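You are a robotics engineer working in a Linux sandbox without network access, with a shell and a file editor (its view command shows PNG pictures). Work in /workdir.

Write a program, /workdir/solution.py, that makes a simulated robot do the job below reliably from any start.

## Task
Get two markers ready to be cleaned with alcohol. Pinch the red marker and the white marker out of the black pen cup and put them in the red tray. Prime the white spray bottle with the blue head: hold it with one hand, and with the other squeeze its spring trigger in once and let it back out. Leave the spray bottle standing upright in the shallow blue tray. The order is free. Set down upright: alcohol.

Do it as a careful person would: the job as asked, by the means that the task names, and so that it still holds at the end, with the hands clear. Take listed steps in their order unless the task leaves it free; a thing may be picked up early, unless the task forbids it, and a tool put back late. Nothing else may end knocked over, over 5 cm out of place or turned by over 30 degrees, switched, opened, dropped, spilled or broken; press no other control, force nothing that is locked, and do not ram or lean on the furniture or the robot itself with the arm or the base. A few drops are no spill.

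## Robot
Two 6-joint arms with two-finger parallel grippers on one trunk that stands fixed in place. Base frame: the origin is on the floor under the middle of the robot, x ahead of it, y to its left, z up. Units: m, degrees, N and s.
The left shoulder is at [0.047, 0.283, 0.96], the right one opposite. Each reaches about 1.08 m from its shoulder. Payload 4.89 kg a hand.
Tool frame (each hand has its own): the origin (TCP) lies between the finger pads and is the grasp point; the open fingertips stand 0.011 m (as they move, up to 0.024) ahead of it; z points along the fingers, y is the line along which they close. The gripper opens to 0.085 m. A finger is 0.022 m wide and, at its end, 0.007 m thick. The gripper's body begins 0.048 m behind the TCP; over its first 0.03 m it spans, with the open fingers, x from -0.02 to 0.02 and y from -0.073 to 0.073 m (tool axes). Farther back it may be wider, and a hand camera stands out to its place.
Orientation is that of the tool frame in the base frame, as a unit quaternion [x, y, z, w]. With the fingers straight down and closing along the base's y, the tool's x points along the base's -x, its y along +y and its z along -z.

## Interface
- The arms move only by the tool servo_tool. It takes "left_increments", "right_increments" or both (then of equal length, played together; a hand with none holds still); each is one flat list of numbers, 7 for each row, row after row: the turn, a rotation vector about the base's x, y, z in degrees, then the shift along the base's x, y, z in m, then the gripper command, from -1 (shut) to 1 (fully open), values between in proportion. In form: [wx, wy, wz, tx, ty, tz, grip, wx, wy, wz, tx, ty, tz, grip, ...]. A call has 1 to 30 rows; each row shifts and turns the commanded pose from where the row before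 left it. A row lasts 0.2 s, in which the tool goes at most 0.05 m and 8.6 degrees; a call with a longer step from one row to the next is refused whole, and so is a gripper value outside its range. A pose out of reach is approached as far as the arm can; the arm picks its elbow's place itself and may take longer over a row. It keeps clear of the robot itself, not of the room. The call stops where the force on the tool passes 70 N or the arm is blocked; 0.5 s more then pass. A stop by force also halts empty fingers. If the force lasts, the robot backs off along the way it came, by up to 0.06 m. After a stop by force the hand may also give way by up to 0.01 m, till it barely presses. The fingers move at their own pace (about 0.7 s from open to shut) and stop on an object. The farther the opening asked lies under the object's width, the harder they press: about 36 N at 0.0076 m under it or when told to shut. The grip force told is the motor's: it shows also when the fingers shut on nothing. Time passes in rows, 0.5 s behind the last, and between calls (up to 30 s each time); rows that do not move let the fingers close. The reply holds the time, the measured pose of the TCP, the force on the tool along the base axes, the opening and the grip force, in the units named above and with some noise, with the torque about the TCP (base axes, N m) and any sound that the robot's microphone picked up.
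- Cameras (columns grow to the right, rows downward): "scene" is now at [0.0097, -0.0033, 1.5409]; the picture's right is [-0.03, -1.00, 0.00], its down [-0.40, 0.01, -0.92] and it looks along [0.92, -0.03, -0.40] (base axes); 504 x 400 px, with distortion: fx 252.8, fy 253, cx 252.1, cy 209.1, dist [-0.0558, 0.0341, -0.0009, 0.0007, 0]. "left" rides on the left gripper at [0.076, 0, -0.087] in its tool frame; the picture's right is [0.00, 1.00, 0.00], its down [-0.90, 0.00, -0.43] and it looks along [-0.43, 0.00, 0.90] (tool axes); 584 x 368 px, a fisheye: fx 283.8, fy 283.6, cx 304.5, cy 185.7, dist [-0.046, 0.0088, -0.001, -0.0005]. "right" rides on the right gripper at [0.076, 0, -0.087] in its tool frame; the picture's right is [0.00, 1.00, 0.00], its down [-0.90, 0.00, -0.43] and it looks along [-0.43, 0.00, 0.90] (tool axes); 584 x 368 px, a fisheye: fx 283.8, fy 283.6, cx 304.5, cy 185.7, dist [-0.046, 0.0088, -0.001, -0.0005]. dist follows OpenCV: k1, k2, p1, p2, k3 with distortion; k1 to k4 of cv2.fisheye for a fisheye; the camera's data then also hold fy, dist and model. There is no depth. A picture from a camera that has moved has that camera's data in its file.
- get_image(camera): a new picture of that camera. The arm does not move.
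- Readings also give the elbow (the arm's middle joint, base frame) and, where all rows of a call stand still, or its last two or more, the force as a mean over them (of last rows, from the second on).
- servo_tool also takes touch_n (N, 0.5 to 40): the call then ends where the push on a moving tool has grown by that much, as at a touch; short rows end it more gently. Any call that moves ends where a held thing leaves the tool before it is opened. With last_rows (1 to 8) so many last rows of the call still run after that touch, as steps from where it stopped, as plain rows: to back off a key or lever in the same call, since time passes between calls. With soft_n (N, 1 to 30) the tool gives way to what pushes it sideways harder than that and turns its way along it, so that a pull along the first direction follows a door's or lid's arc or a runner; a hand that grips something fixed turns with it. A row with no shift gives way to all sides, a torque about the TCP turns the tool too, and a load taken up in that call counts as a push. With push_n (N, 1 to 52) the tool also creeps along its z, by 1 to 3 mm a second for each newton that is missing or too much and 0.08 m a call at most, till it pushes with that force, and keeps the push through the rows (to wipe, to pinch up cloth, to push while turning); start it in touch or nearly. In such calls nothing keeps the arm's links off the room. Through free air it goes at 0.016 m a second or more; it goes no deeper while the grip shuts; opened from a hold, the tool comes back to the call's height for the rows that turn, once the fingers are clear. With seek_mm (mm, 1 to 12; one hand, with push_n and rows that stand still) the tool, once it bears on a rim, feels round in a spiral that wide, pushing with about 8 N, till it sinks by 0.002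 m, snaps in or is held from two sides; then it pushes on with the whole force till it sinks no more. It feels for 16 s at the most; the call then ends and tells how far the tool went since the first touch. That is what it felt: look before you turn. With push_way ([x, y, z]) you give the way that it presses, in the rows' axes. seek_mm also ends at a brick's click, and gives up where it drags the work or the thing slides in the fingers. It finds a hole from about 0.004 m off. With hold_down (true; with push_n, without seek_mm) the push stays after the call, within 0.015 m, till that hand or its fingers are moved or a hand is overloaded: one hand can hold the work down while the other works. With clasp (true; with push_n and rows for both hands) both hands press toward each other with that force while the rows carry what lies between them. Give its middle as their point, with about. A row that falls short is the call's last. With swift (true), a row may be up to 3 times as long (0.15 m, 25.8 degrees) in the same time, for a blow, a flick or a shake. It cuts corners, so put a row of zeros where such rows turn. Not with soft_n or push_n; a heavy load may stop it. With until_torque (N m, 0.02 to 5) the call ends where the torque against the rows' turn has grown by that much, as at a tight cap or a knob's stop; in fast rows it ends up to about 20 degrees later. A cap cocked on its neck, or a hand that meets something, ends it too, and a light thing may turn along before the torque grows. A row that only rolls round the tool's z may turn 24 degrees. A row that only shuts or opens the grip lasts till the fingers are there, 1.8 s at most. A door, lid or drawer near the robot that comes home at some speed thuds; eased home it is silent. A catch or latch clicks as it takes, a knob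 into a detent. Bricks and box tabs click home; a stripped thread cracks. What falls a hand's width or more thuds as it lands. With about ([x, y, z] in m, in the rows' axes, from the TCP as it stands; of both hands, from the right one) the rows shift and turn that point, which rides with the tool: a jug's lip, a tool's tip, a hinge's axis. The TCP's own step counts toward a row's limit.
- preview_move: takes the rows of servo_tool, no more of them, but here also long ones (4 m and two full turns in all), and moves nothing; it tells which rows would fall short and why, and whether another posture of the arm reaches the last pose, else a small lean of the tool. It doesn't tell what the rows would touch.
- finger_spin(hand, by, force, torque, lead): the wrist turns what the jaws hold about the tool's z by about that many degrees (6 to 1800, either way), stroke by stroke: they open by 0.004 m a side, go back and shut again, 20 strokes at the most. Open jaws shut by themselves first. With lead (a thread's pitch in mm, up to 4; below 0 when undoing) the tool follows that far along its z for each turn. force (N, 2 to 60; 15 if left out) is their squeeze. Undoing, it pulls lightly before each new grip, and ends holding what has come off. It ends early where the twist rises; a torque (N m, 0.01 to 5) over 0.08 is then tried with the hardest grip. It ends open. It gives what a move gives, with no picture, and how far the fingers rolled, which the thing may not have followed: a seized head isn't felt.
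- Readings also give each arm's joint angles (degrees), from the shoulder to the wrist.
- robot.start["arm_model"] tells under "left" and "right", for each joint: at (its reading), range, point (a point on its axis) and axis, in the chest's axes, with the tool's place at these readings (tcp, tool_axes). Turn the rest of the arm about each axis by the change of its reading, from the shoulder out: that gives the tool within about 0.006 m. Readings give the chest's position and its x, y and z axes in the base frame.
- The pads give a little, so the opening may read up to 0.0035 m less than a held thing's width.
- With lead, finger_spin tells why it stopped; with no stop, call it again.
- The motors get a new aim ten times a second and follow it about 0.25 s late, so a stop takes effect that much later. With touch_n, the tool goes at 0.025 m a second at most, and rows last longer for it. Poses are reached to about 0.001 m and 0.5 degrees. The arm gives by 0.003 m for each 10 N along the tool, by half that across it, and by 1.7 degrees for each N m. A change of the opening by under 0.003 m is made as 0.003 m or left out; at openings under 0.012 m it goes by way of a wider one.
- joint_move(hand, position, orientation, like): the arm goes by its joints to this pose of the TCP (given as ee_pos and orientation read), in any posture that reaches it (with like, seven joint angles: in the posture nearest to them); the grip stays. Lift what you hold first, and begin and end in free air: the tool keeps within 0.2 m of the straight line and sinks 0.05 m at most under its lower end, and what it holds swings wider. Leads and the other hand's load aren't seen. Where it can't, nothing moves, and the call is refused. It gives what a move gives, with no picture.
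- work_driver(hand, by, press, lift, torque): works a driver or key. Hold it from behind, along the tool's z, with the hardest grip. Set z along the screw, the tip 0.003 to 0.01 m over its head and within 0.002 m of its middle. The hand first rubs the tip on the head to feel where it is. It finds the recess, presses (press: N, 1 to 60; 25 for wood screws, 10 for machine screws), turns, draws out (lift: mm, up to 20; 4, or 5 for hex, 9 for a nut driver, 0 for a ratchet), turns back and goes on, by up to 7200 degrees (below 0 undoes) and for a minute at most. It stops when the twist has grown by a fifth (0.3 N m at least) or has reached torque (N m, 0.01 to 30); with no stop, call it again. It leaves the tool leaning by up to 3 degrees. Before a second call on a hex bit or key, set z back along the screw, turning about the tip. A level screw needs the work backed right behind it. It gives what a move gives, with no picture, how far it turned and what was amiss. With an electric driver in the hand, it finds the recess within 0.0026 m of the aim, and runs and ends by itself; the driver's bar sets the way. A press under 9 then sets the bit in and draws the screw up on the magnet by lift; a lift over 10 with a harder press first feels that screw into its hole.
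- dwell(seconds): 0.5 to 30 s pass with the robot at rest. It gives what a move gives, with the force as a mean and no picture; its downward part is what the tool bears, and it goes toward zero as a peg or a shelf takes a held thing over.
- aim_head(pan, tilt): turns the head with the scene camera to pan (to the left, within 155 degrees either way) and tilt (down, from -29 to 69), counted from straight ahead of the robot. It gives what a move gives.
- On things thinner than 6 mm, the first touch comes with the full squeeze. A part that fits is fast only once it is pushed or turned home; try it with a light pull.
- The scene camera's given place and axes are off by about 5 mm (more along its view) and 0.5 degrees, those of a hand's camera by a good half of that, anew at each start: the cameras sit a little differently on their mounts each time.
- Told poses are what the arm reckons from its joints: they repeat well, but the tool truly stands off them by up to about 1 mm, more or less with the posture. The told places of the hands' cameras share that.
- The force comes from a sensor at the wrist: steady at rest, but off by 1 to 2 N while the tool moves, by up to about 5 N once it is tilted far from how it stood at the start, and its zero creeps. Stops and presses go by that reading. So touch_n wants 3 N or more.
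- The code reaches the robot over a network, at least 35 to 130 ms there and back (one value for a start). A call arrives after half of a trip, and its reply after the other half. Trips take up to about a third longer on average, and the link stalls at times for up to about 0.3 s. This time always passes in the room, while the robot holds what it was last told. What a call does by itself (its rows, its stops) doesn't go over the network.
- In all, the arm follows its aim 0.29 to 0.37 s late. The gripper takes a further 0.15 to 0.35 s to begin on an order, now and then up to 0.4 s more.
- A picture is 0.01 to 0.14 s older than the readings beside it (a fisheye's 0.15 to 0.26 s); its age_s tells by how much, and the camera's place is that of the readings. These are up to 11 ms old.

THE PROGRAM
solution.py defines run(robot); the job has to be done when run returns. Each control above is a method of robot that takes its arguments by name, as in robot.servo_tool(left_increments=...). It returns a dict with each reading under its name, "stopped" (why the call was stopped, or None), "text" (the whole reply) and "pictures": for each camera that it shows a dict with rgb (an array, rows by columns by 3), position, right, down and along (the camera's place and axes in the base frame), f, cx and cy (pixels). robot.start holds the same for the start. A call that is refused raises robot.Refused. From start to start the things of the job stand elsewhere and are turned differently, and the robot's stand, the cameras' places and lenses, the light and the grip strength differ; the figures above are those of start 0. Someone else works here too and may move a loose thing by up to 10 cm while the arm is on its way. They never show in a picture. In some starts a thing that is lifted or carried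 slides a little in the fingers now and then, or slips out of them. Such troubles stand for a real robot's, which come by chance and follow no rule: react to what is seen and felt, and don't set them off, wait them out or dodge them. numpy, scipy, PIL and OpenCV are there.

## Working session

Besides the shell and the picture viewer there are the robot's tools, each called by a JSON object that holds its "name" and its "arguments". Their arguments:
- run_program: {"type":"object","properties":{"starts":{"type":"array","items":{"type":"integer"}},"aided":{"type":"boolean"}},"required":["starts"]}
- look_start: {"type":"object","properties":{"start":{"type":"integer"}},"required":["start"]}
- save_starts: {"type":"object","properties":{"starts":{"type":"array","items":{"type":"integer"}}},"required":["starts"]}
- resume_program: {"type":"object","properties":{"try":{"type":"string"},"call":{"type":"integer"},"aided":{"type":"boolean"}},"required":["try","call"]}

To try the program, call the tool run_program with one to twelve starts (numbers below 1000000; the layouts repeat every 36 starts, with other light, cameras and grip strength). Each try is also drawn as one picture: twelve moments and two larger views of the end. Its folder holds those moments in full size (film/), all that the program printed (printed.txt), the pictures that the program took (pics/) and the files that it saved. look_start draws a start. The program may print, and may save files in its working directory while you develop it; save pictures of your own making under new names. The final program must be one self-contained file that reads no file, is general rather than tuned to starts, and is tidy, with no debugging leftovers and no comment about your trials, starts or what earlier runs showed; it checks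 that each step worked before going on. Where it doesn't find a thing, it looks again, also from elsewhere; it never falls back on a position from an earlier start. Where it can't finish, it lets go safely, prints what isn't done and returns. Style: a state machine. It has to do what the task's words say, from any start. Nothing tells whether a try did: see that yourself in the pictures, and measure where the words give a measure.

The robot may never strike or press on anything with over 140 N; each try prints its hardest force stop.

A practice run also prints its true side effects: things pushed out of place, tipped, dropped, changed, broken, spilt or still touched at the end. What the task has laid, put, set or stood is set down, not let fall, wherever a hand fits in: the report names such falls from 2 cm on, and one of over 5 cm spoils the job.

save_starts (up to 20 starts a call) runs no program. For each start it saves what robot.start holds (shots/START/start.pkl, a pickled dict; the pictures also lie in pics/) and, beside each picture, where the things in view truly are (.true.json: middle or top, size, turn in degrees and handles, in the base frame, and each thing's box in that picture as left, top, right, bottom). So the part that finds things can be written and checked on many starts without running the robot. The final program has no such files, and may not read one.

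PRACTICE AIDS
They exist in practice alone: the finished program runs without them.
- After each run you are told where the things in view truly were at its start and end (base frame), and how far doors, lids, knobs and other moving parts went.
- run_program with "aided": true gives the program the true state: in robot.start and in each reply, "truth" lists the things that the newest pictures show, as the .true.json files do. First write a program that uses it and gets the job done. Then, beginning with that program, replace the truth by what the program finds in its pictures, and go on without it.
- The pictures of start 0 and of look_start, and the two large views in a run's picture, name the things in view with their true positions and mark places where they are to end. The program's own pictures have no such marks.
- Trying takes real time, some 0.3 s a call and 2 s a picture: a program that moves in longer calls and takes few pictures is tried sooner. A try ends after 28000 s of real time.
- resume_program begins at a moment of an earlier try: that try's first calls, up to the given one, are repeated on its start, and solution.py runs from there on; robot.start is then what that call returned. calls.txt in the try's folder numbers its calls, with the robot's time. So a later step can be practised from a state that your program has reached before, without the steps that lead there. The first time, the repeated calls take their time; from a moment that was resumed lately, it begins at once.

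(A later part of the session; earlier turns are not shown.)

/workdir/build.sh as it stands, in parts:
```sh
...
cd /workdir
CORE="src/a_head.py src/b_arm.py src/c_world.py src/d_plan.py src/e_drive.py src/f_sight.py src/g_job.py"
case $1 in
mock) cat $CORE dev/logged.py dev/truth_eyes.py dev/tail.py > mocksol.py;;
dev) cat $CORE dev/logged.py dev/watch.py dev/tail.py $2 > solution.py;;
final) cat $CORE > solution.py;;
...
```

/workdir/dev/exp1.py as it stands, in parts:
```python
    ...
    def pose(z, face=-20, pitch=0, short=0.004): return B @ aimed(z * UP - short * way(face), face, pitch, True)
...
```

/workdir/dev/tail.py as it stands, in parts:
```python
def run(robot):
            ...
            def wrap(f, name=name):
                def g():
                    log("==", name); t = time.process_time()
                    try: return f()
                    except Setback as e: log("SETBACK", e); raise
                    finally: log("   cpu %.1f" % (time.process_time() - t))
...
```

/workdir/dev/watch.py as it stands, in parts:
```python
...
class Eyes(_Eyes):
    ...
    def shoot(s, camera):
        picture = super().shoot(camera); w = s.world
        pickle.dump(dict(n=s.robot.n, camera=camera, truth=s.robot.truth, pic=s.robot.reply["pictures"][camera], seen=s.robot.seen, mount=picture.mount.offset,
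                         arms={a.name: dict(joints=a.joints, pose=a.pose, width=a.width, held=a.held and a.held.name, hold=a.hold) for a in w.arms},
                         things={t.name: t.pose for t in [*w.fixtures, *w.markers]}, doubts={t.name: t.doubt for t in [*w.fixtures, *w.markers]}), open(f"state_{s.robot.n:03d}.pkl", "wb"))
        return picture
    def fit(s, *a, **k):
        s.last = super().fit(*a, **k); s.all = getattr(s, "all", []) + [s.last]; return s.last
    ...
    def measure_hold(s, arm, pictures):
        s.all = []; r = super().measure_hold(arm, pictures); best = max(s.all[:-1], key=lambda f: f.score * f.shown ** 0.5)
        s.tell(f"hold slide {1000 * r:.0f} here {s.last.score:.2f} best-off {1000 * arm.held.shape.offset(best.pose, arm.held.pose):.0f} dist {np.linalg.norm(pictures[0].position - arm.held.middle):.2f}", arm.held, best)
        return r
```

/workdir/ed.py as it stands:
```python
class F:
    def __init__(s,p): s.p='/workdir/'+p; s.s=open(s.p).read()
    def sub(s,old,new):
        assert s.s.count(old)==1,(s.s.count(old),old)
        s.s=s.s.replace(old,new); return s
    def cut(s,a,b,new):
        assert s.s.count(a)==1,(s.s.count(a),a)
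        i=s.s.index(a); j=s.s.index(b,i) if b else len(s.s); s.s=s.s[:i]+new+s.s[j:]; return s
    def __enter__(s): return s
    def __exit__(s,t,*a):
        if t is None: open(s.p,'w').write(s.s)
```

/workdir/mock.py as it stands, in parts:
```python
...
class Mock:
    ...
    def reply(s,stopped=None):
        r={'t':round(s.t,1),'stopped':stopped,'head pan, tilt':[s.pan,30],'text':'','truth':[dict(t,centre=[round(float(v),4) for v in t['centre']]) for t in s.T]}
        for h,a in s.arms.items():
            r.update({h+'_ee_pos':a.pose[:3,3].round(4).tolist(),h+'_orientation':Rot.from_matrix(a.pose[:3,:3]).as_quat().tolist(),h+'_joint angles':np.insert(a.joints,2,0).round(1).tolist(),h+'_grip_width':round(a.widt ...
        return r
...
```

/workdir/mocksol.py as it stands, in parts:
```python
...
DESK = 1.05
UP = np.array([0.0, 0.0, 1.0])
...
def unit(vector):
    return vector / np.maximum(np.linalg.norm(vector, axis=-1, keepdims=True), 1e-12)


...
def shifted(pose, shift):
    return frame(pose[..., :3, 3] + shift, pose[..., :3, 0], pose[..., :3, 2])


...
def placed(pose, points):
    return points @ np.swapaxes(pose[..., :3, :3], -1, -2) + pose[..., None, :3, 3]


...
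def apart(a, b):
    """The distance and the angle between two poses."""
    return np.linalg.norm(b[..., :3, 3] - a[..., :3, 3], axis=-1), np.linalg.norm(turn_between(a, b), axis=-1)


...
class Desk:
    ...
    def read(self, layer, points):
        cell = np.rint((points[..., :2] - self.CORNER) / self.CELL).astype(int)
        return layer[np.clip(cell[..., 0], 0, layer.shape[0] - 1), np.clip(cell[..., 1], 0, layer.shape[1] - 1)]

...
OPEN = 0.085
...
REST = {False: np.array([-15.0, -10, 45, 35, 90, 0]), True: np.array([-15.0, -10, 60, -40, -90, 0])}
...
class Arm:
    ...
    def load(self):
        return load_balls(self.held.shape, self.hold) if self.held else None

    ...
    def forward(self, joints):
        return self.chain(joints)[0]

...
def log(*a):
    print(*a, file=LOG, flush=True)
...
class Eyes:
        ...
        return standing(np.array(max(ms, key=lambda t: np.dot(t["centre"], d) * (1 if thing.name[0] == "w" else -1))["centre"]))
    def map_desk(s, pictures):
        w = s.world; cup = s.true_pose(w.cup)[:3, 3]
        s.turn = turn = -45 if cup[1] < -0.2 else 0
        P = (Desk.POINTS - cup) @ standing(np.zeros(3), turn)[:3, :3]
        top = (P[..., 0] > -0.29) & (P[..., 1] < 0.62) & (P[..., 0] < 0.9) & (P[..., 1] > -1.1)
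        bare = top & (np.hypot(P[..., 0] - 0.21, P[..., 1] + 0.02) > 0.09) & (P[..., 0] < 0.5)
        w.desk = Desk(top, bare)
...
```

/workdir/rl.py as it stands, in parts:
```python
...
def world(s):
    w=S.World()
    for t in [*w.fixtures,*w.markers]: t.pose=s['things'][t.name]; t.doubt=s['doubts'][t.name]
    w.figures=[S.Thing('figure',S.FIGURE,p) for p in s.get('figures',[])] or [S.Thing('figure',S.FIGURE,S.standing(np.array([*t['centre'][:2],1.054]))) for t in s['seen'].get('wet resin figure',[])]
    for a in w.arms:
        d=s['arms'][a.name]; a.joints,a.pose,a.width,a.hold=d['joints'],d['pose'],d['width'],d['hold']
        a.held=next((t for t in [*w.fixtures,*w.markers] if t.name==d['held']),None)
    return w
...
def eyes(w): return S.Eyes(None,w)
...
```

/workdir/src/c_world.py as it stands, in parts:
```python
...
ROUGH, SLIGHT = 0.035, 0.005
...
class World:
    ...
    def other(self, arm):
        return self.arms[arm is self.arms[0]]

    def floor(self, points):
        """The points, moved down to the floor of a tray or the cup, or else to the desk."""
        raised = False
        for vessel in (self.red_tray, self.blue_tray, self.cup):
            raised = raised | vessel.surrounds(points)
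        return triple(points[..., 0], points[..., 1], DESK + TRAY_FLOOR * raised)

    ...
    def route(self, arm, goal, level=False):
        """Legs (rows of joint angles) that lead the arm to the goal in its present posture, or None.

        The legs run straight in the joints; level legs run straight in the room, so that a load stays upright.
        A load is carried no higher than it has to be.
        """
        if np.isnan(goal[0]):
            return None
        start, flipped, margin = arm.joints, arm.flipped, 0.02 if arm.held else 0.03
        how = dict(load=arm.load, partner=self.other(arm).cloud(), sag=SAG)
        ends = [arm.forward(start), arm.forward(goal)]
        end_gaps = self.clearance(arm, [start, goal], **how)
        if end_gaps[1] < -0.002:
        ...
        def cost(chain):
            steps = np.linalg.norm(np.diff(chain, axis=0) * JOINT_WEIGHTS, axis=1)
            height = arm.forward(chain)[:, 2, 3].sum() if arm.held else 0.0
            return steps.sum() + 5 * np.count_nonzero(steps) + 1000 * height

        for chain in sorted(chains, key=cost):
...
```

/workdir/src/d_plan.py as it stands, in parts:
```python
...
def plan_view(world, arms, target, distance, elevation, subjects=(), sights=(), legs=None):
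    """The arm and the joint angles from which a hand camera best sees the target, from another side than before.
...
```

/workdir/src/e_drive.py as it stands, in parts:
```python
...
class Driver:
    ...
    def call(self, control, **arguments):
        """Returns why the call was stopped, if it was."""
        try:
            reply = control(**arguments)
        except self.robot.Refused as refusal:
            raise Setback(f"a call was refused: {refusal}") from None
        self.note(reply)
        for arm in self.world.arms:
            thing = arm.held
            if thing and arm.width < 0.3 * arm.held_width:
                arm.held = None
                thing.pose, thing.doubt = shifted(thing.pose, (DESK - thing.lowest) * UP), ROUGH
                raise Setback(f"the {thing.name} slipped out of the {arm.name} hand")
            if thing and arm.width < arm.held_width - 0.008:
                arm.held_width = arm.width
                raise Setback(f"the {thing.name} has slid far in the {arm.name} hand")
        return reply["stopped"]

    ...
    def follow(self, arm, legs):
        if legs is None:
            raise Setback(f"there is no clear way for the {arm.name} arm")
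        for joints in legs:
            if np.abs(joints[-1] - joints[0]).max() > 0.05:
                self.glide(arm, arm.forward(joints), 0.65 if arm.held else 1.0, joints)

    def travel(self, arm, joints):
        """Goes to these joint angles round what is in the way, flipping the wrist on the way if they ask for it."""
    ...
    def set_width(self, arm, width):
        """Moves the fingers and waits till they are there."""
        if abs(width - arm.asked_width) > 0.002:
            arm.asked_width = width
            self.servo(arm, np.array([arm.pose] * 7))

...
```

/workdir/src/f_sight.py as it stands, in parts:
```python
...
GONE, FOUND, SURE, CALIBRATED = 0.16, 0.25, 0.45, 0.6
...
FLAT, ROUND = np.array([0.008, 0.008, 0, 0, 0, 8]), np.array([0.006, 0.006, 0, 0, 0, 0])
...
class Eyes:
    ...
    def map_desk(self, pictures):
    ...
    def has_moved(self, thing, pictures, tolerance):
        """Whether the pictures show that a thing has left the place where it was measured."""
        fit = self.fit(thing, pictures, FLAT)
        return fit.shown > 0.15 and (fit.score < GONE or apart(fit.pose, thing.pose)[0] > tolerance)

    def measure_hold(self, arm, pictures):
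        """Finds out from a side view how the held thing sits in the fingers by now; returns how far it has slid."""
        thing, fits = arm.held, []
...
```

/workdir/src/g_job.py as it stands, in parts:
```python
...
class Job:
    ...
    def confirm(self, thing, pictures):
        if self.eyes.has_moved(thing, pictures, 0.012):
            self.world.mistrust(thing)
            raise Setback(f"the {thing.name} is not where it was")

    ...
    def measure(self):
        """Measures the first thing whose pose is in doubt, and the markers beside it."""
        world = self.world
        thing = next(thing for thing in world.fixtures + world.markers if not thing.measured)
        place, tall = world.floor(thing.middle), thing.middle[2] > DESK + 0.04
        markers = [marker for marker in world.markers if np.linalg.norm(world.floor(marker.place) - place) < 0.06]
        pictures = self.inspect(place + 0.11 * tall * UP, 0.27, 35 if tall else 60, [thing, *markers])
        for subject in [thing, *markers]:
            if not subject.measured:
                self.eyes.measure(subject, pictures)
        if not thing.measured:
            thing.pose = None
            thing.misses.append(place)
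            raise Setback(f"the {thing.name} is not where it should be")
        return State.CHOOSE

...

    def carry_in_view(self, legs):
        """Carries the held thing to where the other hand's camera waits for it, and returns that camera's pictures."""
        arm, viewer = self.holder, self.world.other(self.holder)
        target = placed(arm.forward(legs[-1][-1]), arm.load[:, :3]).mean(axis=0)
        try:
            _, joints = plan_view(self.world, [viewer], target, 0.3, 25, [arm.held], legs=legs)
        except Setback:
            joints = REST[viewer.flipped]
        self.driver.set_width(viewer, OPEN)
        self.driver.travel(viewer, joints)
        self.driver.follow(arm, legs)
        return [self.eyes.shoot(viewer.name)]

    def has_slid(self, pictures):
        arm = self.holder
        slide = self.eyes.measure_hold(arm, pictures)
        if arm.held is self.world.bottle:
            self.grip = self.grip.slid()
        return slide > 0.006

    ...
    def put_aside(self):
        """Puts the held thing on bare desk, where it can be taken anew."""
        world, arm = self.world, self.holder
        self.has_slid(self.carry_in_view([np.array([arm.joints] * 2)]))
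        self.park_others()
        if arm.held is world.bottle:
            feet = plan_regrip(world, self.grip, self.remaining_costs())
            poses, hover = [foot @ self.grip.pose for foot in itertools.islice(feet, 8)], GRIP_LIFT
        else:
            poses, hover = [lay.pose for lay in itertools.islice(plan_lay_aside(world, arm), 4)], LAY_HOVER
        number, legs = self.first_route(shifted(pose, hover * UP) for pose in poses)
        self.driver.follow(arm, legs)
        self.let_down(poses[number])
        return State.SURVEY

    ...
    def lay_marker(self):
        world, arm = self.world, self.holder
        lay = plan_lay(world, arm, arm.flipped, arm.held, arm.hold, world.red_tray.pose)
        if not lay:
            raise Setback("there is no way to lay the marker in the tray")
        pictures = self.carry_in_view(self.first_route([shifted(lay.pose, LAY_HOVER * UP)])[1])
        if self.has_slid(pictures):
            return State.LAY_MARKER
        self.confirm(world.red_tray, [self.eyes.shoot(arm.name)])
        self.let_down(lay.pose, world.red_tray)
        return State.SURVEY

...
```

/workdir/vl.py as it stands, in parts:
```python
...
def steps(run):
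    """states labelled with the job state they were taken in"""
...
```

```bash
cd /workdir && python3 - <<'E'
from ed import F
with F('src/c_world.py') as f:
    f.sub("""            height = arm.forward(chain)[:, 2, 3].sum() if arm.held else 0.0
            return steps.sum() + 5 * np.count_nonzero(steps) + 1000 * height
""","""            places = arm.forward(chain)[:, :3, 3]
            risk = places[:, 2] + np.maximum(self.desk.read(self.desk.beyond, places) + 0.15, 0)
            return steps.sum() + 5 * np.count_nonzero(steps) + 2000 * bool(arm.held) * risk[1:-1].mean()
""")
    f.sub("A load is carried no higher than it has to be.","A load is carried low and away from the desk's edge, as far as that can be done.")
with F('src/g_job.py') as f:
    f.cut("    def carry_in_view(self, legs):","    def has_slid(self","""    def carry_in_view(self, legs=None):
        \"\"\"Carries the held thing along the legs, and returns pictures of it from its own hand and from the other.\"\"\"
        arm, viewer, pictures = self.holder, self.world.other(self.holder), []
        stay = [np.array([legs[-1][-1] if legs else arm.joints] * 2)]
        target = placed(arm.forward(stay[0][0]), arm.load[:, :3]).mean(axis=0)
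        elevation = 25 if arm.held is self.world.bottle else 45
        self.driver.set_width(viewer, OPEN)
        for path in (legs or stay, stay):
            sights = [unit(target - picture.position) for picture in pictures]
            try:
                _, joints = plan_view(self.world, [viewer], target, 0.3, elevation, [arm.held], sights, path)
            except Setback:
                joints = REST[viewer.flipped]
            self.driver.travel(viewer, joints)
            self.driver.follow(arm, path)
            pictures.append(self.eyes.shoot(viewer.name))
        return pictures + [self.eyes.shoot(arm.name)]

""")
    f.sub("self.has_slid(self.carry_in_view([np.array([arm.joints] * 2)]))","self.has_slid(self.carry_in_view())")
    f.sub("self.confirm(world.red_tray, [self.eyes.shoot(arm.name)])","self.confirm(world.red_tray, pictures)")
    f.sub("""        if not thing.measured:
            thing.pose = None
""","""        if thing.measured and np.linalg.norm(world.floor(thing.middle) - place) > 0.06:
            thing.doubt = SLIGHT
        elif not thing.measured:
            thing.pose = None
""")
with F('src/e_drive.py') as f:
    f.sub("""                thing.pose, thing.doubt = shifted(thing.pose, (DESK - thing.lowest) * UP), ROUGH
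""","""                thing.pose, thing.doubt = shifted(thing.pose, (DESK - thing.lowest) * UP), ROUGH
""")
with F('src/f_sight.py') as f:
    f.sub("""        fit = self.fit(thing, pictures, FLAT)
        return fit.shown > 0.15 and (fit.score < GONE or apart(fit.pose, thing.pose)[0] > tolerance)
""","""        fit = self.fit(thing, pictures, FLAT)
        shift, sight = fit.pose[:3, 3] - thing.place, unit((thing.place - pictures[0].position) * [1, 1, 0])
        shift -= 0.5 * (shift @ sight) * sight
        return fit.shown > 0.15 and (fit.score < GONE or np.linalg.norm(shift) > tolerance)
""")
with F('dev/tail.py') as f:
    f.sub("""log("SETBACK", e); raise""","""log("SETBACK", e); log("   LAST", job.driver.robot.reply.get("text", "").replace("\\n", " / ")[:1500]); raise""")
with F('dev/watch.py') as f:
    f.sub("mount=picture.mount.offset,","mount=picture.mount.offset, figures=[f.pose for f in w.figures],")
    f.sub("""dist {np.linalg.norm(pictures[0].position - arm.held.middle):.2f}""","""dist {[round(float(np.linalg.norm(p.position - arm.held.middle)), 2) for p in pictures]}""")
    f.sub("""    def fit(s, *a, **k):""","""    def map_desk(s, pictures):
        super().map_desk(pictures); d = s.world.desk
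        np.savez_compressed("desk.npz", top=d.beyond < 0, bare=d.room > 0)
    def fit(s, *a, **k):""")
E
cat > lg.sh <<'E'
#!/bin/bash
# lg.sh RUN [pattern]: the notable lines of the logs
for d in runs/$1_start*; do echo "#### $d"; grep -v "^  \[" $d/log.txt | grep -v "^        \|cpu\|== choose\|== survey\|LAST" | grep -E "${2:-.}" | cut -c1-${3:-190}; done
E
chmod +x lg.sh; ./build.sh mock; python3 mock.py 0 12 27 | cut -c1-250; ./build.sh dev
```

```text
0 18s robot 411s pinch lay_m pinch lay_m take_ prime stand finis ['Both markers lie in the red tray, and the primed spray bottle stands in the blue tray.', 'm:h0.29,e-0.28 a:h0.24,e-0.14']
12 25s robot 555s pinch lay_m pinch lay_m take_ put_a take_ prime stand put_a take_ stand finis ['Both markers lie in the red tray, and the primed spray bottle stands in the blue tray.', 'm:h0.24,e-0.23 a:h0.24,e-0.13']
27 23s robot 488s pinch lay_m pinch lay_m take_ put_a take_ prime stand finis ['Both markers lie in the red tray, and the primed spray bottle stands in the blue tray.', 'm:h0.25,e-0.08 a:h0.20,e-0.08']
```

{"name": "run_program", "arguments": {"starts": [2,47,48,49,55,56,17,18,19,20,21,22], "aided": true}}

```text
start 2: the program ran to its end; ended at 551 s after 185 calls; force stops 0; side effects: none; picture: runs/012_start2/film.png
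truly, at the start (base frame, m): alcohol sprayer middle [0.904, 0.023, 1.156], turned 115.0 degrees; alcohol sprayer trigger middle [0.917, -0.004, 1.217], turned to -0.0 degrees (shut 0.0, open 20.0); drip tray top [0.717, -0.282, 1.054], turned 128.0 degrees; marker pen middle [0.824, 0.18, 1.129], turned 0.0 degrees; red tray middle [0.634, 0.419, 1.067], turned -145.0 degrees; marker pen middle [0.803, 0.192, 1.129], turned 0.0 degrees; wet resin figure middle [0.693, -0.25, 1.08], turned -52.0 degrees; drip tray middle [0.717, -0.282, 1.062], turned 128.0 degrees; pen cup middle [0.81, 0.18, 1.097], turned 0.0 degrees
truly, at the end (base frame, m): alcohol sprayer middle [0.714, -0.296, 1.16], turned 30.0 degrees; alcohol sprayer trigger middle [0.688, -0.311, 1.221], turned to -0.0 degrees (shut 0.0, open 20.0); drip tray top [0.717, -0.282, 1.054], turned 128.0 degrees; marker pen middle [0.618, 0.44, 1.061], turned -54.0 degrees; red tray middle [0.634, 0.419, 1.067], turned -145.0 degrees; marker pen middle [0.648, 0.401, 1.061], turned -55.0 degrees
truly, parts that move: alcohol sprayer trigger turns from 0 (shut) to 20 (open) degrees: -0 at the start, -0 to 20 on the way, -0 at the end
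Both markers lie in the red tray, and the primed spray bottle stands in the blue tray.

start 47: the program ran to its end; ended at 1087 s after 444 calls; force stops 0; side effects: solvent tipped; solvent was dropped, not set down; picture: runs/012_start47/film.png
truly, at the start (base frame, m): alcohol sprayer middle [0.909, 0.225, 1.156], turned -102.0 degrees; alcohol sprayer trigger middle [0.915, 0.254, 1.217], turned to -0.0 degrees (shut 0.0, open 20.0); drip tray top [0.725, -0.295, 1.054], turned -160.0 degrees; marker pen middle [0.824, 0.18, 1.129], turned 0.0 degrees; red tray middle [0.709, 0.376, 1.067], turned -128.0 degrees; marker pen middle [0.803, 0.192, 1.129], turned 0.0 degrees; wet resin figure middle [0.687, -0.309, 1.08], turned 20.0 degrees; pen cup middle [0.81, 0.18, 1.097], turned 0.0 degrees
truly, at the end (base frame, m): alcohol sprayer middle [1.103, 0.466, 1.075], turned 178.0 degrees; alcohol sprayer trigger middle [1.135, 0.525, 1.075], turned to -0.0 degrees (shut 0.0, open 20.0); drip tray top [0.725, -0.295, 1.054], turned -160.0 degrees; marker pen middle [0.695, 0.412, 1.061], turned 150.0 degrees; red tray middle [0.708, 0.379, 1.067], turned -125.0 degrees; marker pen middle [0.712, 0.368, 1.061], turned 151.0 degrees
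truly, parts that move: alcohol sprayer trigger turns from 0 (shut) to 20 (open) degrees: -0 at the start, -0 to -0 on the way, -0 at the end
MEASURE: the spray bottle is not where it should be
MEASURE: the spray bottle is not where it should be
MEASURE: the spray bottle is not where it should be
MEASURE: the spray bottle is not where it should be
MEASURE: the spray bottle is not where it should be
MEASURE: the spray bottle is not where it should be
MEASURE: the spray bottle is not where it should be
MEASURE: the spray bottle is not where it should be
MEASURE: the spray bottle is not where it should be
MEASURE: the spray bottle is not where it should be
MEASURE: the spray bottle is not where it should be
TAKE_BOTTLE: there is no way to grip the bottle
MEASURE: the spray bottle is not where it should be
TAKE_BOTTLE: there is no way to grip the bottle
MEASURE: the spray bottle is not where it should be
Not done: the spray bottle is not primed; the spray bottle does not stand in the blue tray.

start 48: the program ran to its end; ended at 747 s after 259 calls; force stops 0; side effects: none; picture: runs/012_start48/film.png
truly, at the start (base frame, m): alcohol sprayer middle [0.421, -0.461, 1.156], turned -88.0 degrees; alcohol sprayer trigger middle [0.42, -0.431, 1.217], turned to -0.0 degrees (shut 0.0, open 20.0); drip tray top [0.55, -0.824, 1.054], turned -92.0 degrees; marker pen middle [0.675, -0.42, 1.129], turned -45.0 degrees; red tray middle [0.95, -0.233, 1.067], turned -13.0 degrees; marker pen middle [0.668, -0.396, 1.129], turned -45.0 degrees; pen cup middle [0.665, -0.41, 1.097], turned -45.0 degrees
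truly, at the end (base frame, m): alcohol sprayer middle [0.542, -0.815, 1.16], turned -3.0 degrees; alcohol sprayer trigger middle [0.512, -0.814, 1.221], turned to -0.0 degrees (shut 0.0, open 20.0); drip tray top [0.55, -0.824, 1.054], turned -92.0 degrees; marker pen middle [0.946, -0.249, 1.061], turned 76.0 degrees; red tray middle [0.951, -0.229, 1.067], turned -14.0 degrees; marker pen middle [0.953, -0.214, 1.061], turned -108.0 degrees
truly, parts that move: alcohol sprayer trigger turns from 0 (shut) to 20 (open) degrees: -0 at the start, -0 to 20 on the way, -0 at the end
STAND_BOTTLE: there is no way to carry the spray bottle
STAND_BOTTLE: there is no way to carry the spray bottle
Both markers lie in the red tray, and the primed spray bottle stands in the blue tray.

start 49: the program ran to its end; ended at 682 s after 228 calls; force stops 0; side effects: none; picture: runs/012_start49/film.png
truly, at the start (base frame, m): alcohol sprayer middle [0.944, 0.038, 1.156], turned -5.0 degrees; alcohol sprayer trigger middle [0.914, 0.041, 1.217], turned to -0.0 degrees (shut 0.0, open 20.0); drip tray top [0.672, -0.152, 1.054], turned -108.0 degrees; marker pen middle [0.874, 0.13, 1.129], turned 0.0 degrees; red tray middle [0.956, 0.338, 1.067], turned -153.0 degrees; marker pen middle [0.853, 0.142, 1.129], turned 0.0 degrees; wet resin figure middle [0.659, -0.19, 1.08], turned 72.0 degrees; wet resin figure middle [0.691, -0.095, 1.08], turned 72.0 degrees; drip tray middle [0.672, -0.152, 1.062], turned -108.0 degrees
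truly, at the end (base frame, m): alcohol sprayer middle [0.664, -0.138, 1.16], turned -27.0 degrees; alcohol sprayer trigger middle [0.637, -0.124, 1.221], turned to -0.0 degrees (shut 0.0, open 20.0); drip tray top [0.672, -0.152, 1.054], turned -108.0 degrees; marker pen middle [0.95, 0.353, 1.061], turned 118.0 degrees; red tray middle [0.956, 0.338, 1.067], turned -153.0 degrees; marker pen middle [0.967, 0.318, 1.061], turned -64.0 degrees
truly, parts that move: alcohol sprayer trigger turns from 0 (shut) to 20 (open) degrees: -0 at the start, -0 to 20 on the way, -0 at the end
Both markers lie in the red tray, and the primed spray bottle stands in the blue tray.

start 55: the program ran to its end; ended at 662 s after 224 calls; force stops 0; side effects: none; picture: runs/012_start55/film.png
truly, at the start (base frame, m): alcohol sprayer middle [1.007, -0.018, 1.156], turned -131.0 degrees; alcohol sprayer trigger middle [1.027, 0.005, 1.217], turned to -0.0 degrees (shut 0.0, open 20.0); drip tray top [0.772, -0.464, 1.054], turned -105.0 degrees; marker pen middle [0.874, 0.13, 1.129], turned 0.0 degrees; red tray middle [0.834, 0.388, 1.067], turned 44.0 degrees; marker pen middle [0.853, 0.142, 1.129], turned 0.0 degrees
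truly, at the end (base frame, m): alcohol sprayer middle [0.784, -0.458, 1.16], turned 156.0 degrees; alcohol sprayer trigger middle [0.811, -0.47, 1.221], turned to -0.0 degrees (shut 0.0, open 20.0); drip tray top [0.772, -0.464, 1.054], turned -105.0 degrees; marker pen middle [0.843, 0.377, 1.061], turned -49.0 degrees; red tray middle [0.835, 0.389, 1.067], turned 44.0 degrees; marker pen middle [0.818, 0.406, 1.061], turned -47.0 degrees
truly, parts that move: alcohol sprayer trigger turns from 0 (shut) to 20 (open) degrees: -0 at the start, -0 to 20 on the way, -0 at the end
STAND_BOTTLE: the spray bottle has slid far in the right hand
Both markers lie in the red tray, and the primed spray bottle stands in the blue tray.

start 56: the program ran to its end; ended at 538 s after 183 calls; force stops 0; side effects: none; picture: runs/012_start56/film.png
truly, at the start (base frame, m): alcohol sprayer middle [1.035, -0.126, 1.156], turned -151.0 degrees; alcohol sprayer trigger middle [1.061, -0.111, 1.217], turned to -0.0 degrees (shut 0.0, open 20.0); drip tray top [0.731, -0.311, 1.054], turned -124.0 degrees; marker pen middle [0.774, 0.08, 1.129], turned 0.0 degrees; red tray middle [0.6, 0.414, 1.067], turned -18.0 degrees; marker pen middle [0.753, 0.092, 1.129], turned 0.0 degrees; pen cup middle [0.76, 0.08, 1.097], turned 0.0 degrees
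truly, at the end (base frame, m): alcohol sprayer middle [0.742, -0.306, 1.16], turned 154.0 degrees; alcohol sprayer trigger middle [0.769, -0.319, 1.221], turned to -0.0 degrees (shut 0.0, open 20.0); drip tray top [0.731, -0.311, 1.054], turned -124.0 degrees; marker pen middle [0.607, 0.433, 1.061], turned 70.0 degrees; red tray middle [0.6, 0.414, 1.067], turned -18.0 degrees; marker pen middle [0.596, 0.398, 1.061], turned 70.0 degrees
truly, parts that move: alcohol sprayer trigger turns from 0 (shut) to 20 (open) degrees: -0 at the start, -0 to 20 on the way, -0 at the end
Both markers lie in the red tray, and the primed spray bottle stands in the blue tray.

start 17: the program ran to its end; ended at 444 s after 153 calls; force stops 0; side effects: none; picture: runs/012_start17/film.png
truly, at the start (base frame, m): alcohol sprayer middle [0.812, -0.146, 1.156], turned 53.0 degrees; alcohol sprayer trigger middle [0.795, -0.17, 1.217], turned to -0.0 degrees (shut 0.0, open 20.0); drip tray top [0.844, -0.405, 1.054], turned -101.0 degrees; marker pen middle [0.774, 0.18, 1.129], turned 0.0 degrees; red tray middle [0.872, 0.534, 1.067], turned 136.0 degrees; marker pen middle [0.753, 0.192, 1.129], turned 0.0 degrees; pen cup middle [0.76, 0.18, 1.097], turned 0.0 degrees
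truly, at the end (base frame, m): alcohol sprayer middle [0.835, -0.392, 1.16], turned -11.0 degrees; alcohol sprayer trigger middle [0.806, -0.386, 1.221], turned to -0.0 degrees (shut 0.0, open 20.0); drip tray top [0.844, -0.405, 1.054], turned -101.0 degrees; marker pen middle [0.884, 0.55, 1.061], turned 49.0 degrees; red tray middle [0.872, 0.534, 1.067], turned 136.0 degrees; marker pen middle [0.856, 0.519, 1.061], turned -135.0 degrees
truly, parts that move: alcohol sprayer trigger turns from 0 (shut) to 20 (open) degrees: -0 at the start, -0 to 20 on the way, -0 at the end
Both markers lie in the red tray, and the primed spray bottle stands in the blue tray.

start 18: the program ran to its end; ended at 1027 s after 376 calls; force stops 0; side effects: solvent tipped; picture: runs/012_start18/film.png
truly, at the start (base frame, m): alcohol sprayer middle [0.724, -0.047, 1.156], turned -177.0 degrees; alcohol sprayer trigger middle [0.754, -0.045, 1.217], turned to -0.0 degrees (shut 0.0, open 20.0); drip tray top [0.646, -0.238, 1.054], turned -24.0 degrees; marker pen middle [0.774, 0.13, 1.129], turned 0.0 degrees; red tray middle [0.709, 0.357, 1.067], turned 109.0 degrees; marker pen middle [0.753, 0.142, 1.129], turned 0.0 degrees
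truly, at the end (base frame, m): alcohol sprayer middle [0.825, -0.45, 1.087], turned -156.0 degrees; alcohol sprayer trigger middle [0.883, -0.424, 1.065], turned to -0.0 degrees (shut 0.0, open 20.0); drip tray top [0.646, -0.238, 1.054], turned -24.0 degrees; marker pen middle [0.69, 0.349, 1.061], turned -157.0 degrees; red tray middle [0.709, 0.357, 1.067], turned 109.0 degrees; marker pen middle [0.732, 0.364, 1.061], turned 19.0 degrees
truly, parts that move: alcohol sprayer trigger turns from 0 (shut) to 20 (open) degrees: -0 at the start, -0 to 20 on the way, -0 at the end
STAND_BOTTLE: the spray bottle touched something above the floor of the blue tray
PUT_ASIDE: the spray bottle has slid far in the right hand
SURVEY: the spray bottle slipped out of the right hand
MEASURE: the spray bottle is not where it should be
MEASURE: the spray bottle is not where it should be
TAKE_BOTTLE: the fingers shut at 0.049 m, which is not the spray bottle
MEASURE: the spray bottle is not where it should be
MEASURE: the spray bottle is not where it should be
MEASURE: the spray bottle is not where it should be
MEASURE: the spray bottle is not where it should be
MEASURE: the spray bottle is not where it should be
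MEASURE: the spray bottle is not where it should be
MEASURE: the spray bottle is not where it should be
TAKE_BOTTLE: the fingers shut at 0.048 m, which is not the spray bottle
MEASURE: the spray bottle is not where it should be
Not done: the spray bottle does not stand in the blue tray.

start 19: the program ran to its end; ended at 534 s after 186 calls; force stops 0; side effects: none; picture: runs/012_start19/film.png
truly, at the start (base frame, m): alcohol sprayer middle [1.007, -0.018, 1.156], turned -131.0 degrees; alcohol sprayer trigger middle [1.027, 0.005, 1.217], turned to -0.0 degrees (shut 0.0, open 20.0); drip tray top [0.772, -0.464, 1.054], turned -105.0 degrees; marker pen middle [0.874, 0.13, 1.129], turned 0.0 degrees; red tray middle [0.834, 0.388, 1.067], turned 44.0 degrees; marker pen middle [0.853, 0.142, 1.129], turned 0.0 degrees
truly, at the end (base frame, m): alcohol sprayer middle [0.784, -0.457, 1.16], turned 164.0 degrees; alcohol sprayer trigger middle [0.813, -0.465, 1.221], turned to -0.0 degrees (shut 0.0, open 20.0); drip tray top [0.772, -0.464, 1.054], turned -105.0 degrees; marker pen middle [0.849, 0.367, 1.061], turned 134.0 degrees; red tray middle [0.834, 0.388, 1.067], turned 44.0 degrees; marker pen middle [0.815, 0.402, 1.061], turned -48.0 degrees
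truly, parts that move: alcohol sprayer trigger turns from 0 (shut) to 20 (open) degrees: -0 at the start, -0 to 20 on the way, -0 at the end
Both markers lie in the red tray, and the primed spray bottle stands in the blue tray.

start 20: the program ran to its end; ended at 738 s after 264 calls; force stops 0; side effects: marker a0 on the floor; marker a0 was dropped, not set down; marker pen was let fall 113 cm into its place; picture: runs/012_start20/film.png
truly, at the start (base frame, m): alcohol sprayer middle [1.035, -0.126, 1.156], turned -151.0 degrees; alcohol sprayer trigger middle [1.061, -0.111, 1.217], turned to -0.0 degrees (shut 0.0, open 20.0); drip tray top [0.731, -0.311, 1.054], turned -124.0 degrees; marker pen middle [0.774, 0.08, 1.129], turned 0.0 degrees; red tray middle [0.6, 0.414, 1.067], turned -18.0 degrees; marker pen middle [0.753, 0.092, 1.129], turned 0.0 degrees; wet resin figure middle [0.709, -0.344, 1.08], turned 56.0 degrees; drip tray middle [0.731, -0.311, 1.062], turned -124.0 degrees; wet resin figure middle [0.764, -0.261, 1.08], turned 56.0 degrees; pen cup middle [0.76, 0.08, 1.097], turned 0.0 degrees
truly, at the end (base frame, m): alcohol sprayer middle [1.035, -0.126, 1.156], turned -151.0 degrees; alcohol sprayer trigger middle [1.061, -0.111, 1.217], turned to -0.0 degrees (shut 0.0, open 20.0); drip tray top [0.731, -0.311, 1.054], turned -124.0 degrees; marker pen middle [0.302, 0.196, 0.007], turned -90.0 degrees; red tray middle [0.6, 0.414, 1.067], turned -18.0 degrees; marker pen middle [0.595, 0.398, 1.061], turned 71.0 degrees
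truly, parts that move: alcohol sprayer trigger turns from 0 (shut) to 20 (open) degrees: -0 at the start, -0 to -0 on the way, -0 at the end
LAY_MARKER: the red marker slipped out of the left hand
MEASURE: the red marker is not where it should be
MEASURE: the red marker is not where it should be
MEASURE: the red marker is not where it should be
MEASURE: the red marker is not where it should be
SEARCH: the red marker is nowhere to be seen
MEASURE: the red marker is not where it should be
MEASURE: the red marker is not where it should be
SEARCH: the red marker is nowhere to be seen
MEASURE: the red marker is not where it should be
MEASURE: the red marker is not where it should be
SEARCH: the red marker is nowhere to be seen
MEASURE: the red marker is not where it should be
MEASURE: the red marker is not where it should be
MEASURE: the red marker is not where it should be
Not done: the red marker is not in the red tray; the spray bottle is not primed; the spray bottle does not stand in the blue tray.

start 21: the program ran to its end; ended at 550 s after 188 calls; force stops 0; side effects: none; picture: runs/012_start21/film.png
truly, at the start (base frame, m): alcohol sprayer middle [0.831, -0.131, 1.156], turned -80.0 degrees; alcohol sprayer trigger middle [0.826, -0.101, 1.217], turned to -0.0 degrees (shut 0.0, open 20.0); drip tray top [0.842, -0.423, 1.054], turned 130.0 degrees; marker pen middle [0.874, 0.13, 1.129], turned 0.0 degrees; red tray middle [0.727, 0.476, 1.067], turned 173.0 degrees; marker pen middle [0.853, 0.142, 1.129], turned 0.0 degrees
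truly, at the end (base frame, m): alcohol sprayer middle [0.857, -0.424, 1.16], turned -139.0 degrees; alcohol sprayer trigger middle [0.88, -0.404, 1.221], turned to -0.0 degrees (shut 0.0, open 20.0); drip tray top [0.842, -0.423, 1.054], turned 130.0 degrees; marker pen middle [0.724, 0.459, 1.061], turned 86.0 degrees; red tray middle [0.727, 0.476, 1.067], turned 173.0 degrees; marker pen middle [0.728, 0.497, 1.061], turned -98.0 degrees
truly, parts that move: alcohol sprayer trigger turns from 0 (shut) to 20 (open) degrees: -0 at the start, -0 to 20 on the way, -0 at the end
Both markers lie in the red tray, and the primed spray bottle stands in the blue tray.

start 22: the program ran to its end; ended at 654 s after 213 calls; force stops 0; side effects: none; picture: runs/012_start22/film.png
truly, at the start (base frame, m): alcohol sprayer middle [0.96, -0.013, 1.156], turned 46.0 degrees; alcohol sprayer trigger middle [0.939, -0.034, 1.217], turned to -0.0 degrees (shut 0.0, open 20.0); drip tray top [0.818, -0.358, 1.054], turned -86.0 degrees; marker pen middle [0.824, 0.18, 1.129], turned 0.0 degrees; red tray middle [0.833, 0.41, 1.067], turned 33.0 degrees; marker pen middle [0.803, 0.192, 1.129], turned 0.0 degrees; pen cup middle [0.81, 0.18, 1.097], turned 0.0 degrees
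truly, at the end (base frame, m): alcohol sprayer middle [0.807, -0.348, 1.16], turned 4.0 degrees; alcohol sprayer trigger middle [0.777, -0.35, 1.221], turned to -0.0 degrees (shut 0.0, open 20.0); drip tray top [0.818, -0.358, 1.054], turned -86.0 degrees; marker pen middle [0.824, 0.423, 1.061], turned 123.0 degrees; red tray middle [0.833, 0.41, 1.067], turned 33.0 degrees; marker pen middle [0.845, 0.389, 1.061], turned -63.0 degrees
truly, parts that move: alcohol sprayer trigger turns from 0 (shut) to 20 (open) degrees: -0 at the start, -0 to 20 on the way, -0 at the end
STAND_BOTTLE: the spray bottle touched something above the floor of the blue tray
Both markers lie in the red tray, and the primed spray bottle stands in the blue tray.
```

```bash
cd /workdir; grep -n "alcohol" runs/012_start47/log.txt | head -5 | cut -c1-250; awk '/alcohol s \[/{n++} {print; if (n>=3) exit}' runs/012_start47/log.txt | tail -40 | cut -c1-220
```

```text
3:        alcohol s [0.909, 0.225, 1.156] y-102.0 t0  | marker pe [0.824, 0.18, 1.129] y0.0 t0  | red tray [0.709, 0.376, 1.067] y-128.0 t0  | marker pe [0.803, 0.192, 1.129] y0.0 t0  | wet resin [0.687, -0.309, 1.08] y20.0 t0 
212:        alcohol s [0.909, 0.224, 1.156] y-103.0 t0 
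214:        alcohol s [0.909, 0.222, 1.182] y-106.0 t1  | HOLD [-14, 3, 1] F[0.7, -1.0, -4.1]
218:        alcohol s [0.909, 0.223, 1.182] y-106.0 t1  | HOLD [-14, 2, 1] F[1.2, -1.1, -4.2]
228:        alcohol s [0.859, 0.358, 1.301] y-106.0 t1  | HOLD [-1, 2, -1] F[1.0, -1.1, -4.3]
  [91] servo_tool t=246.5 [('l', 15)] L[0.6622, 0.3506, 1.0802] 0.0139/41.1 R[0.6916, -0.0715, 1.3836] 0.0853/0.1 stopped in row 10 (left hand): the force on the tool changed by as much as was asked
        marker pe [0.692, 0.389, 1.066] y60.0 t91  | HOLD [0, 0, 2] F[-0.3, -0.3, 1.3]
  [92] servo_tool t=248.3 [('l', 5)] L[0.6622, 0.3506, 1.0802] 0.0139/40.4 R[0.6917, -0.0714, 1.3835] 0.0853/0.0 
        marker pe [0.692, 0.389, 1.066] y60.0 t90  | HOLD [0, 0, 2] F[-0.5, -0.1, 0.3]
  [93] servo_tool t=250.8 [('l', 7)] L[0.6622, 0.3506, 1.0802] 0.0231/0.1 R[0.6917, -0.0714, 1.3835] 0.0853/0.0 
        marker pe [0.692, 0.388, 1.061] y-92.0 t89 
  [94] servo_tool t=253.2 [('l', 8)] L[0.6624, 0.3506, 1.1358] 0.0231/0.1 R[0.6917, -0.0714, 1.3835] 0.0853/0.0 
   cpu 2.9
== survey
  [95] servo_tool t=259.1 [('l', 25)] L[0.3377, 0.3556, 1.4569] 0.0231/0.1 R[0.6917, -0.0714, 1.3835] 0.0853/0.0 
  [96] servo_tool t=264.1 [('r', 20)] L[0.3376, 0.3555, 1.457] 0.0231/0.0 R[0.3372, -0.3554, 1.4576] 0.0853/0.1 
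  [97] aim_head t=265.1 [] L[0.3376, 0.3555, 1.457] 0.0231/0.0 R[0.3373, -0.3553, 1.4576] 0.0853/0.0 
  [98] get_image scene
   cpu 0.5
== choose
   cpu 0.0
== measure
  [99] servo_tool t=268.5 [('l', 7)] L[0.3376, 0.3555, 1.457] 0.0853/0.0 R[0.3373, -0.3553, 1.4576] 0.0853/0.0 
  [100] servo_tool t=272.6 [('l', 16)] L[0.6744, 0.3705, 1.2252] 0.0853/0.1 R[0.3373, -0.3553, 1.4576] 0.0853/0.3 
  [101] get_image left
  [102] servo_tool t=276.4 [('l', 13)] L[0.7202, 0.4993, 1.1837] 0.0853/0.0 R[0.3375, -0.3559, 1.4577] 0.0853/0.1 
  [103] get_image left
  [104] servo_tool t=281.5 [('l', 20)] L[0.7536, 0.3517, 1.1959] 0.0853/0.1 R[0.3373, -0.3559, 1.4577] 0.0853/0.1 
  [105] get_image left
  * measure red marker [0.692, 0.387, 1.061] z[0.62, 0.79, 0.0] y52 0.52/1.00 ERR [0, -1, 0] off 1
   cpu 1.8
== choose
   cpu 0.0
== take_bottle
  [106] servo_tool t=286.2 [('l', 7)] L[0.7535, 0.3517, 1.1958] 0.0432/0.0 R[0.3373, -0.3559, 1.4577] 0.0853/0.1 
  [107] servo_tool t=292.1 [('l', 25)] L[0.4369, 0.2531, 1.488] 0.0432/0.1 R[0.3373, -0.3558, 1.4577] 0.0853/0.1 
  [108] joint_move t=294.3 [] L[0.5656, 0.342, 1.6196] 0.0432/0.1 R[0.3373, -0.3558, 1.4577] 0.0853/0.0 
  [109] servo_tool t=299.2 [('l', 20)] L[0.8157, 0.2328, 1.2058] 0.0432/0.0 R[0.3372, -0.3559, 1.4577] 0.0853/0.0 
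  [110] get_image left
  * moved? spray bottle False 0.59/0.91 d3
  [111] servo_tool t=304.2 [('l', 20)] L[0.9034, 0.2157, 1.1871] 0.0432/0.1 R[0.3373, -0.3558, 1.4577] 0.0853/0.1 
  [112] servo_tool t=306.9 [('l', 7)] L[0.9033, 0.2158, 1.1874] 0.0296/40.5 R[0.3373, -0.3558, 1.4577] 0.0853/0.0 
        alcohol s [0.909, 0.224, 1.156] y-103.0 t0 
  [113] servo_tool t=309.1 [('l', 7)] L[0.9036, 0.2157, 1.2269] 0.0303/40.4 R[0.3374, -0.3558, 1.4577] 0.0853/0.1 
        alcohol s [0.909, 0.222, 1.182] y-106.0 t1  | HOLD [-14, 3, 1] F[0.7, -1.0, -4.1]
```

```bash
cd /workdir && awk '/== stand_bottle/{n++} n>=1{print; if (/slipped out/) exit}' runs/012_start18/log.txt | cut -c1-250 | tail -70
```

```text
== stand_bottle
  [126] servo_tool t=358.9 [('l', 18)] L[0.3974, 0.0435, 1.3152] 0.0851/0.1 R[0.6042, 0.0144, 1.1652] 0.0499/37.7 
        HOLD [0, -1, 0] F[-3.1, -1.4, -5.9]
  [127] servo_tool t=361.7 [('r', 10)] L[0.3976, 0.0435, 1.3152] 0.0851/0.1 R[0.6789, -0.0794, 1.1952] 0.0499/37.3 
        alcohol s [0.691, -0.066, 1.226] y-135.0 t3  | HOLD [0, -1, 0] F[-2.7, -0.9, -5.8]
  [128] servo_tool t=364.7 [('r', 11)] L[0.3975, 0.0434, 1.3152] 0.0851/0.0 R[0.6449, -0.2212, 1.1936] 0.0499/37.6 
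        alcohol s [0.656, -0.207, 1.224] y-129.0 t3  | HOLD [-1, 0, 0] F[-2.3, -1.1, -5.9]
  [129] get_image left
        alcohol s [0.656, -0.207, 1.225] y-129.0 t3 
  [130] servo_tool t=368.2 [('l', 12)] L[0.6006, -0.0173, 1.2024] 0.0851/0.1 R[0.6451, -0.2211, 1.1941] 0.0499/37.7 
        HOLD [0, 0, 0] F[-2.4, -1.0, -6.0]
  [131] get_image left
  [132] get_image right
  * hold slide 0 here 0.46 best-off 10 dist [0.46, 0.29, 0.11] spray bottle [0.65, -0.215, 1.119] z[-0.0, 0.0, 1.0] y51 0.50/0.76 ERR [-3, -4, 0] off 6
  * moved? blue tray False 0.74/0.53 d5
  [133] servo_tool t=374.5 [('r', 12)] L[0.6005, -0.0173, 1.2025] 0.0851/0.0 R[0.6445, -0.2217, 1.1487] 0.0499/37.4 stopped in row 12 (right hand): the force on the tool changed by as much as was asked
        alcohol s [0.655, -0.208, 1.179] y-129.0 t3  | HOLD [-1, -1, 0] F[-2.8, -1.2, -4.9]
SETBACK the spray bottle touched something above the floor of the blue tray
   LAST t: 374.5 / left_ee_pos: [0.6005, -0.0173, 1.2025] / left_orientation: [0.559, -0.43, 0.561, 0.432] / left_wrist_force: [3.9, -1.0, 5.4] / left_moment: [0.8, 0.26, -0.63] / left_grip_width: 0.0851 / left_grip_force: 0.0 / left_joint angles: [8
   cpu 6.6
== recover
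  [134] servo_tool t=378.2 [('r', 14)] L[0.6006, -0.0173, 1.2025] 0.0851/0.1 R[0.6451, -0.2216, 1.2083] 0.0499/37.2 
        alcohol s [0.656, -0.208, 1.239] y-129.0 t3  | HOLD [0, 0, 0] F[-2.7, -1.7, -6.2]
   cpu 0.0
== survey
  [135] servo_tool t=383.5 [('l', 22)] L[0.5469, 0.4113, 1.5306] 0.0851/0.0 R[0.6452, -0.2215, 1.2082] 0.0499/37.2 
        alcohol s [0.656, -0.207, 1.239] y-129.0 t3  | HOLD [0, -1, 0] F[-2.8, -1.3, -6.0]
  [136] aim_head t=384.6 [] L[0.5471, 0.4111, 1.5306] 0.0851/0.1 R[0.6452, -0.2216, 1.2083] 0.0499/37.3 
        HOLD [0, 0, 0] F[-2.9, -1.7, -6.1]
  [137] get_image scene
  * locate blue tray [0.651, -0.245, 1.05] z[0.0, 0.0, 1.0] y156 0.89/0.83 ERR [5, -7, 0] off 9
   cpu 0.5
== put_aside
  [138] servo_tool t=390.3 [('l', 21)] L[0.5528, -0.0393, 1.2525] 0.0851/0.1 R[0.6452, -0.2217, 1.2083] 0.0499/37.6 
        HOLD [0, 0, 0] F[-2.7, -1.4, -6.0]
  [139] get_image left
  [140] servo_tool t=394.2 [('l', 13)] L[0.4802, -0.1124, 1.2519] 0.0851/0.1 R[0.6452, -0.2216, 1.2082] 0.0499/37.6 
        HOLD [0, 0, 0] F[-2.7, -1.4, -6.4]
  [141] get_image left
  [142] get_image right
  * hold slide 0 here 0.52 best-off 7 dist [0.29, 0.29, 0.11] spray bottle [0.65, -0.215, 1.133] z[-0.0, -0.01, 1.0] y51 0.55/0.77 ERR [-4, -4, 1] off 7
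  [143] servo_tool t=402.7 [('l', 23)] L[0.5473, 0.4119, 1.5312] 0.0851/0.1 R[0.6452, -0.2215, 1.2083] 0.0499/37.1 
        HOLD [0, -1, 0] F[-2.9, -0.8, -6.1]
  [144] servo_tool t=407.3 [('r', 19)] L[0.5474, 0.4119, 1.5311] 0.0851/0.2 R[0.6506, -0.5551, 1.2351] 0.0203/1.9 stopped in row 18 (right hand): the held thing left the tool
        alcohol s [0.823, -0.444, 1.087] y-153.0 t83  | HOLD [-151, -108, 184] F[-3.9, -2.1, -2.2]
        TEXT ['heard: thud'] ['stopped', 'text', 't', 'chest position', 'chest axes', 'head pan, tilt', 'heard', 'truth', 'pictures']
SETBACK the spray bottle has slid far in the right hand
   LAST t: 407.3 / left_ee_pos: [0.5474, 0.4119, 1.5311] / left_orientation: [0.701, 0.092, 0.701, -0.093] / left_wrist_force: [1.1, -3.5, 1.1] / left_moment: [0.03, 0.2, 0.46] / left_grip_width: 0.0851 / left_grip_force: 0.2 / left_joint angles: [-1
   cpu 3.9
== recover
   cpu 0.0
== survey
  [145] aim_head t=408.4 [] L[0.5474, 0.4118, 1.5311] 0.0851/0.1 R[0.6505, -0.5549, 1.2351] 0.0/30.5 
        HOLD [-151, -109, 184] F[-3.8, -1.7, -2.4]
SETBACK the spray bottle slipped out of the right hand
```

```bash
cd /workdir && awk '{print; if (/slipped out/) exit}' runs/012_start20/log.txt | cut -c1-250 | tail -20;  awk '/slipped out/{n++} n>=1' runs/012_start20/log.txt | grep "marker pe" | head -4 | cut -c1-200
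```

```text
   cpu 0.0
== pinch_marker
  [74] servo_tool t=209.9 [('r', 22)] L[0.3371, 0.3554, 1.4577] 0.0852/0.0 R[0.3373, -0.3551, 1.4579] 0.0852/0.1 
  [75] servo_tool t=212.9 [('l', 7)] L[0.3371, 0.3555, 1.4577] 0.04/0.1 R[0.3375, -0.355, 1.4578] 0.0852/0.0 
  [76] servo_tool t=218.7 [('l', 24)] L[0.7005, 0.0795, 1.2116] 0.04/0.1 R[0.3374, -0.355, 1.4578] 0.0852/0.1 
  [77] get_image left
  * moved? red marker False 0.80/0.49 d5
  [78] servo_tool t=222.7 [('l', 15)] L[0.7604, 0.0793, 1.1769] 0.04/0.1 R[0.3374, -0.355, 1.4578] 0.0852/0.2 
  [79] servo_tool t=225.6 [('l', 7)] L[0.7604, 0.0793, 1.1769] 0.014/37.7 R[0.3375, -0.355, 1.4578] 0.0852/0.0 
        marker pe [0.774, 0.079, 1.129] y0.0 t0 
  [80] servo_tool t=229.2 [('l', 14)] L[0.7605, 0.0791, 1.3126] 0.014/38.1 R[0.3375, -0.355, 1.4578] 0.0852/0.0 
        marker pe [0.774, 0.079, 1.265] y0.0 t0  | HOLD [0, 0, 0] F[-0.6, -0.4, -5.2]
   cpu 0.5
== lay_marker
  [81] servo_tool t=234.4 [('r', 18)] L[0.7605, 0.0791, 1.3126] 0.014/38.2 R[0.3794, 0.0405, 1.3902] 0.0852/0.0 
        HOLD [0, 0, 0] F[-0.8, -0.3, -5.1]
  [82] servo_tool t=237.2 [('l', 12)] L[0.7403, 0.222, 1.3821] 0.0/30.7 R[0.3792, 0.0405, 1.3902] 0.0852/0.1 stopped in row 12 (left hand): the held thing left the tool
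        marker pe [0.473, 0.222, 1.06] y-106.0 t98  | HOLD [315, 177, 0] F[-0.9, -1.1, -5.5]
        TEXT ['heard: thud, thud'] ['stopped', 'text', 't', 'chest position', 'chest axes', 'head pan, tilt', 'heard', 'truth', 'pictures']
SETBACK the red marker slipped out of the left hand
        marker pe [0.302, 0.196, 0.007] y-90.0 t89 
```

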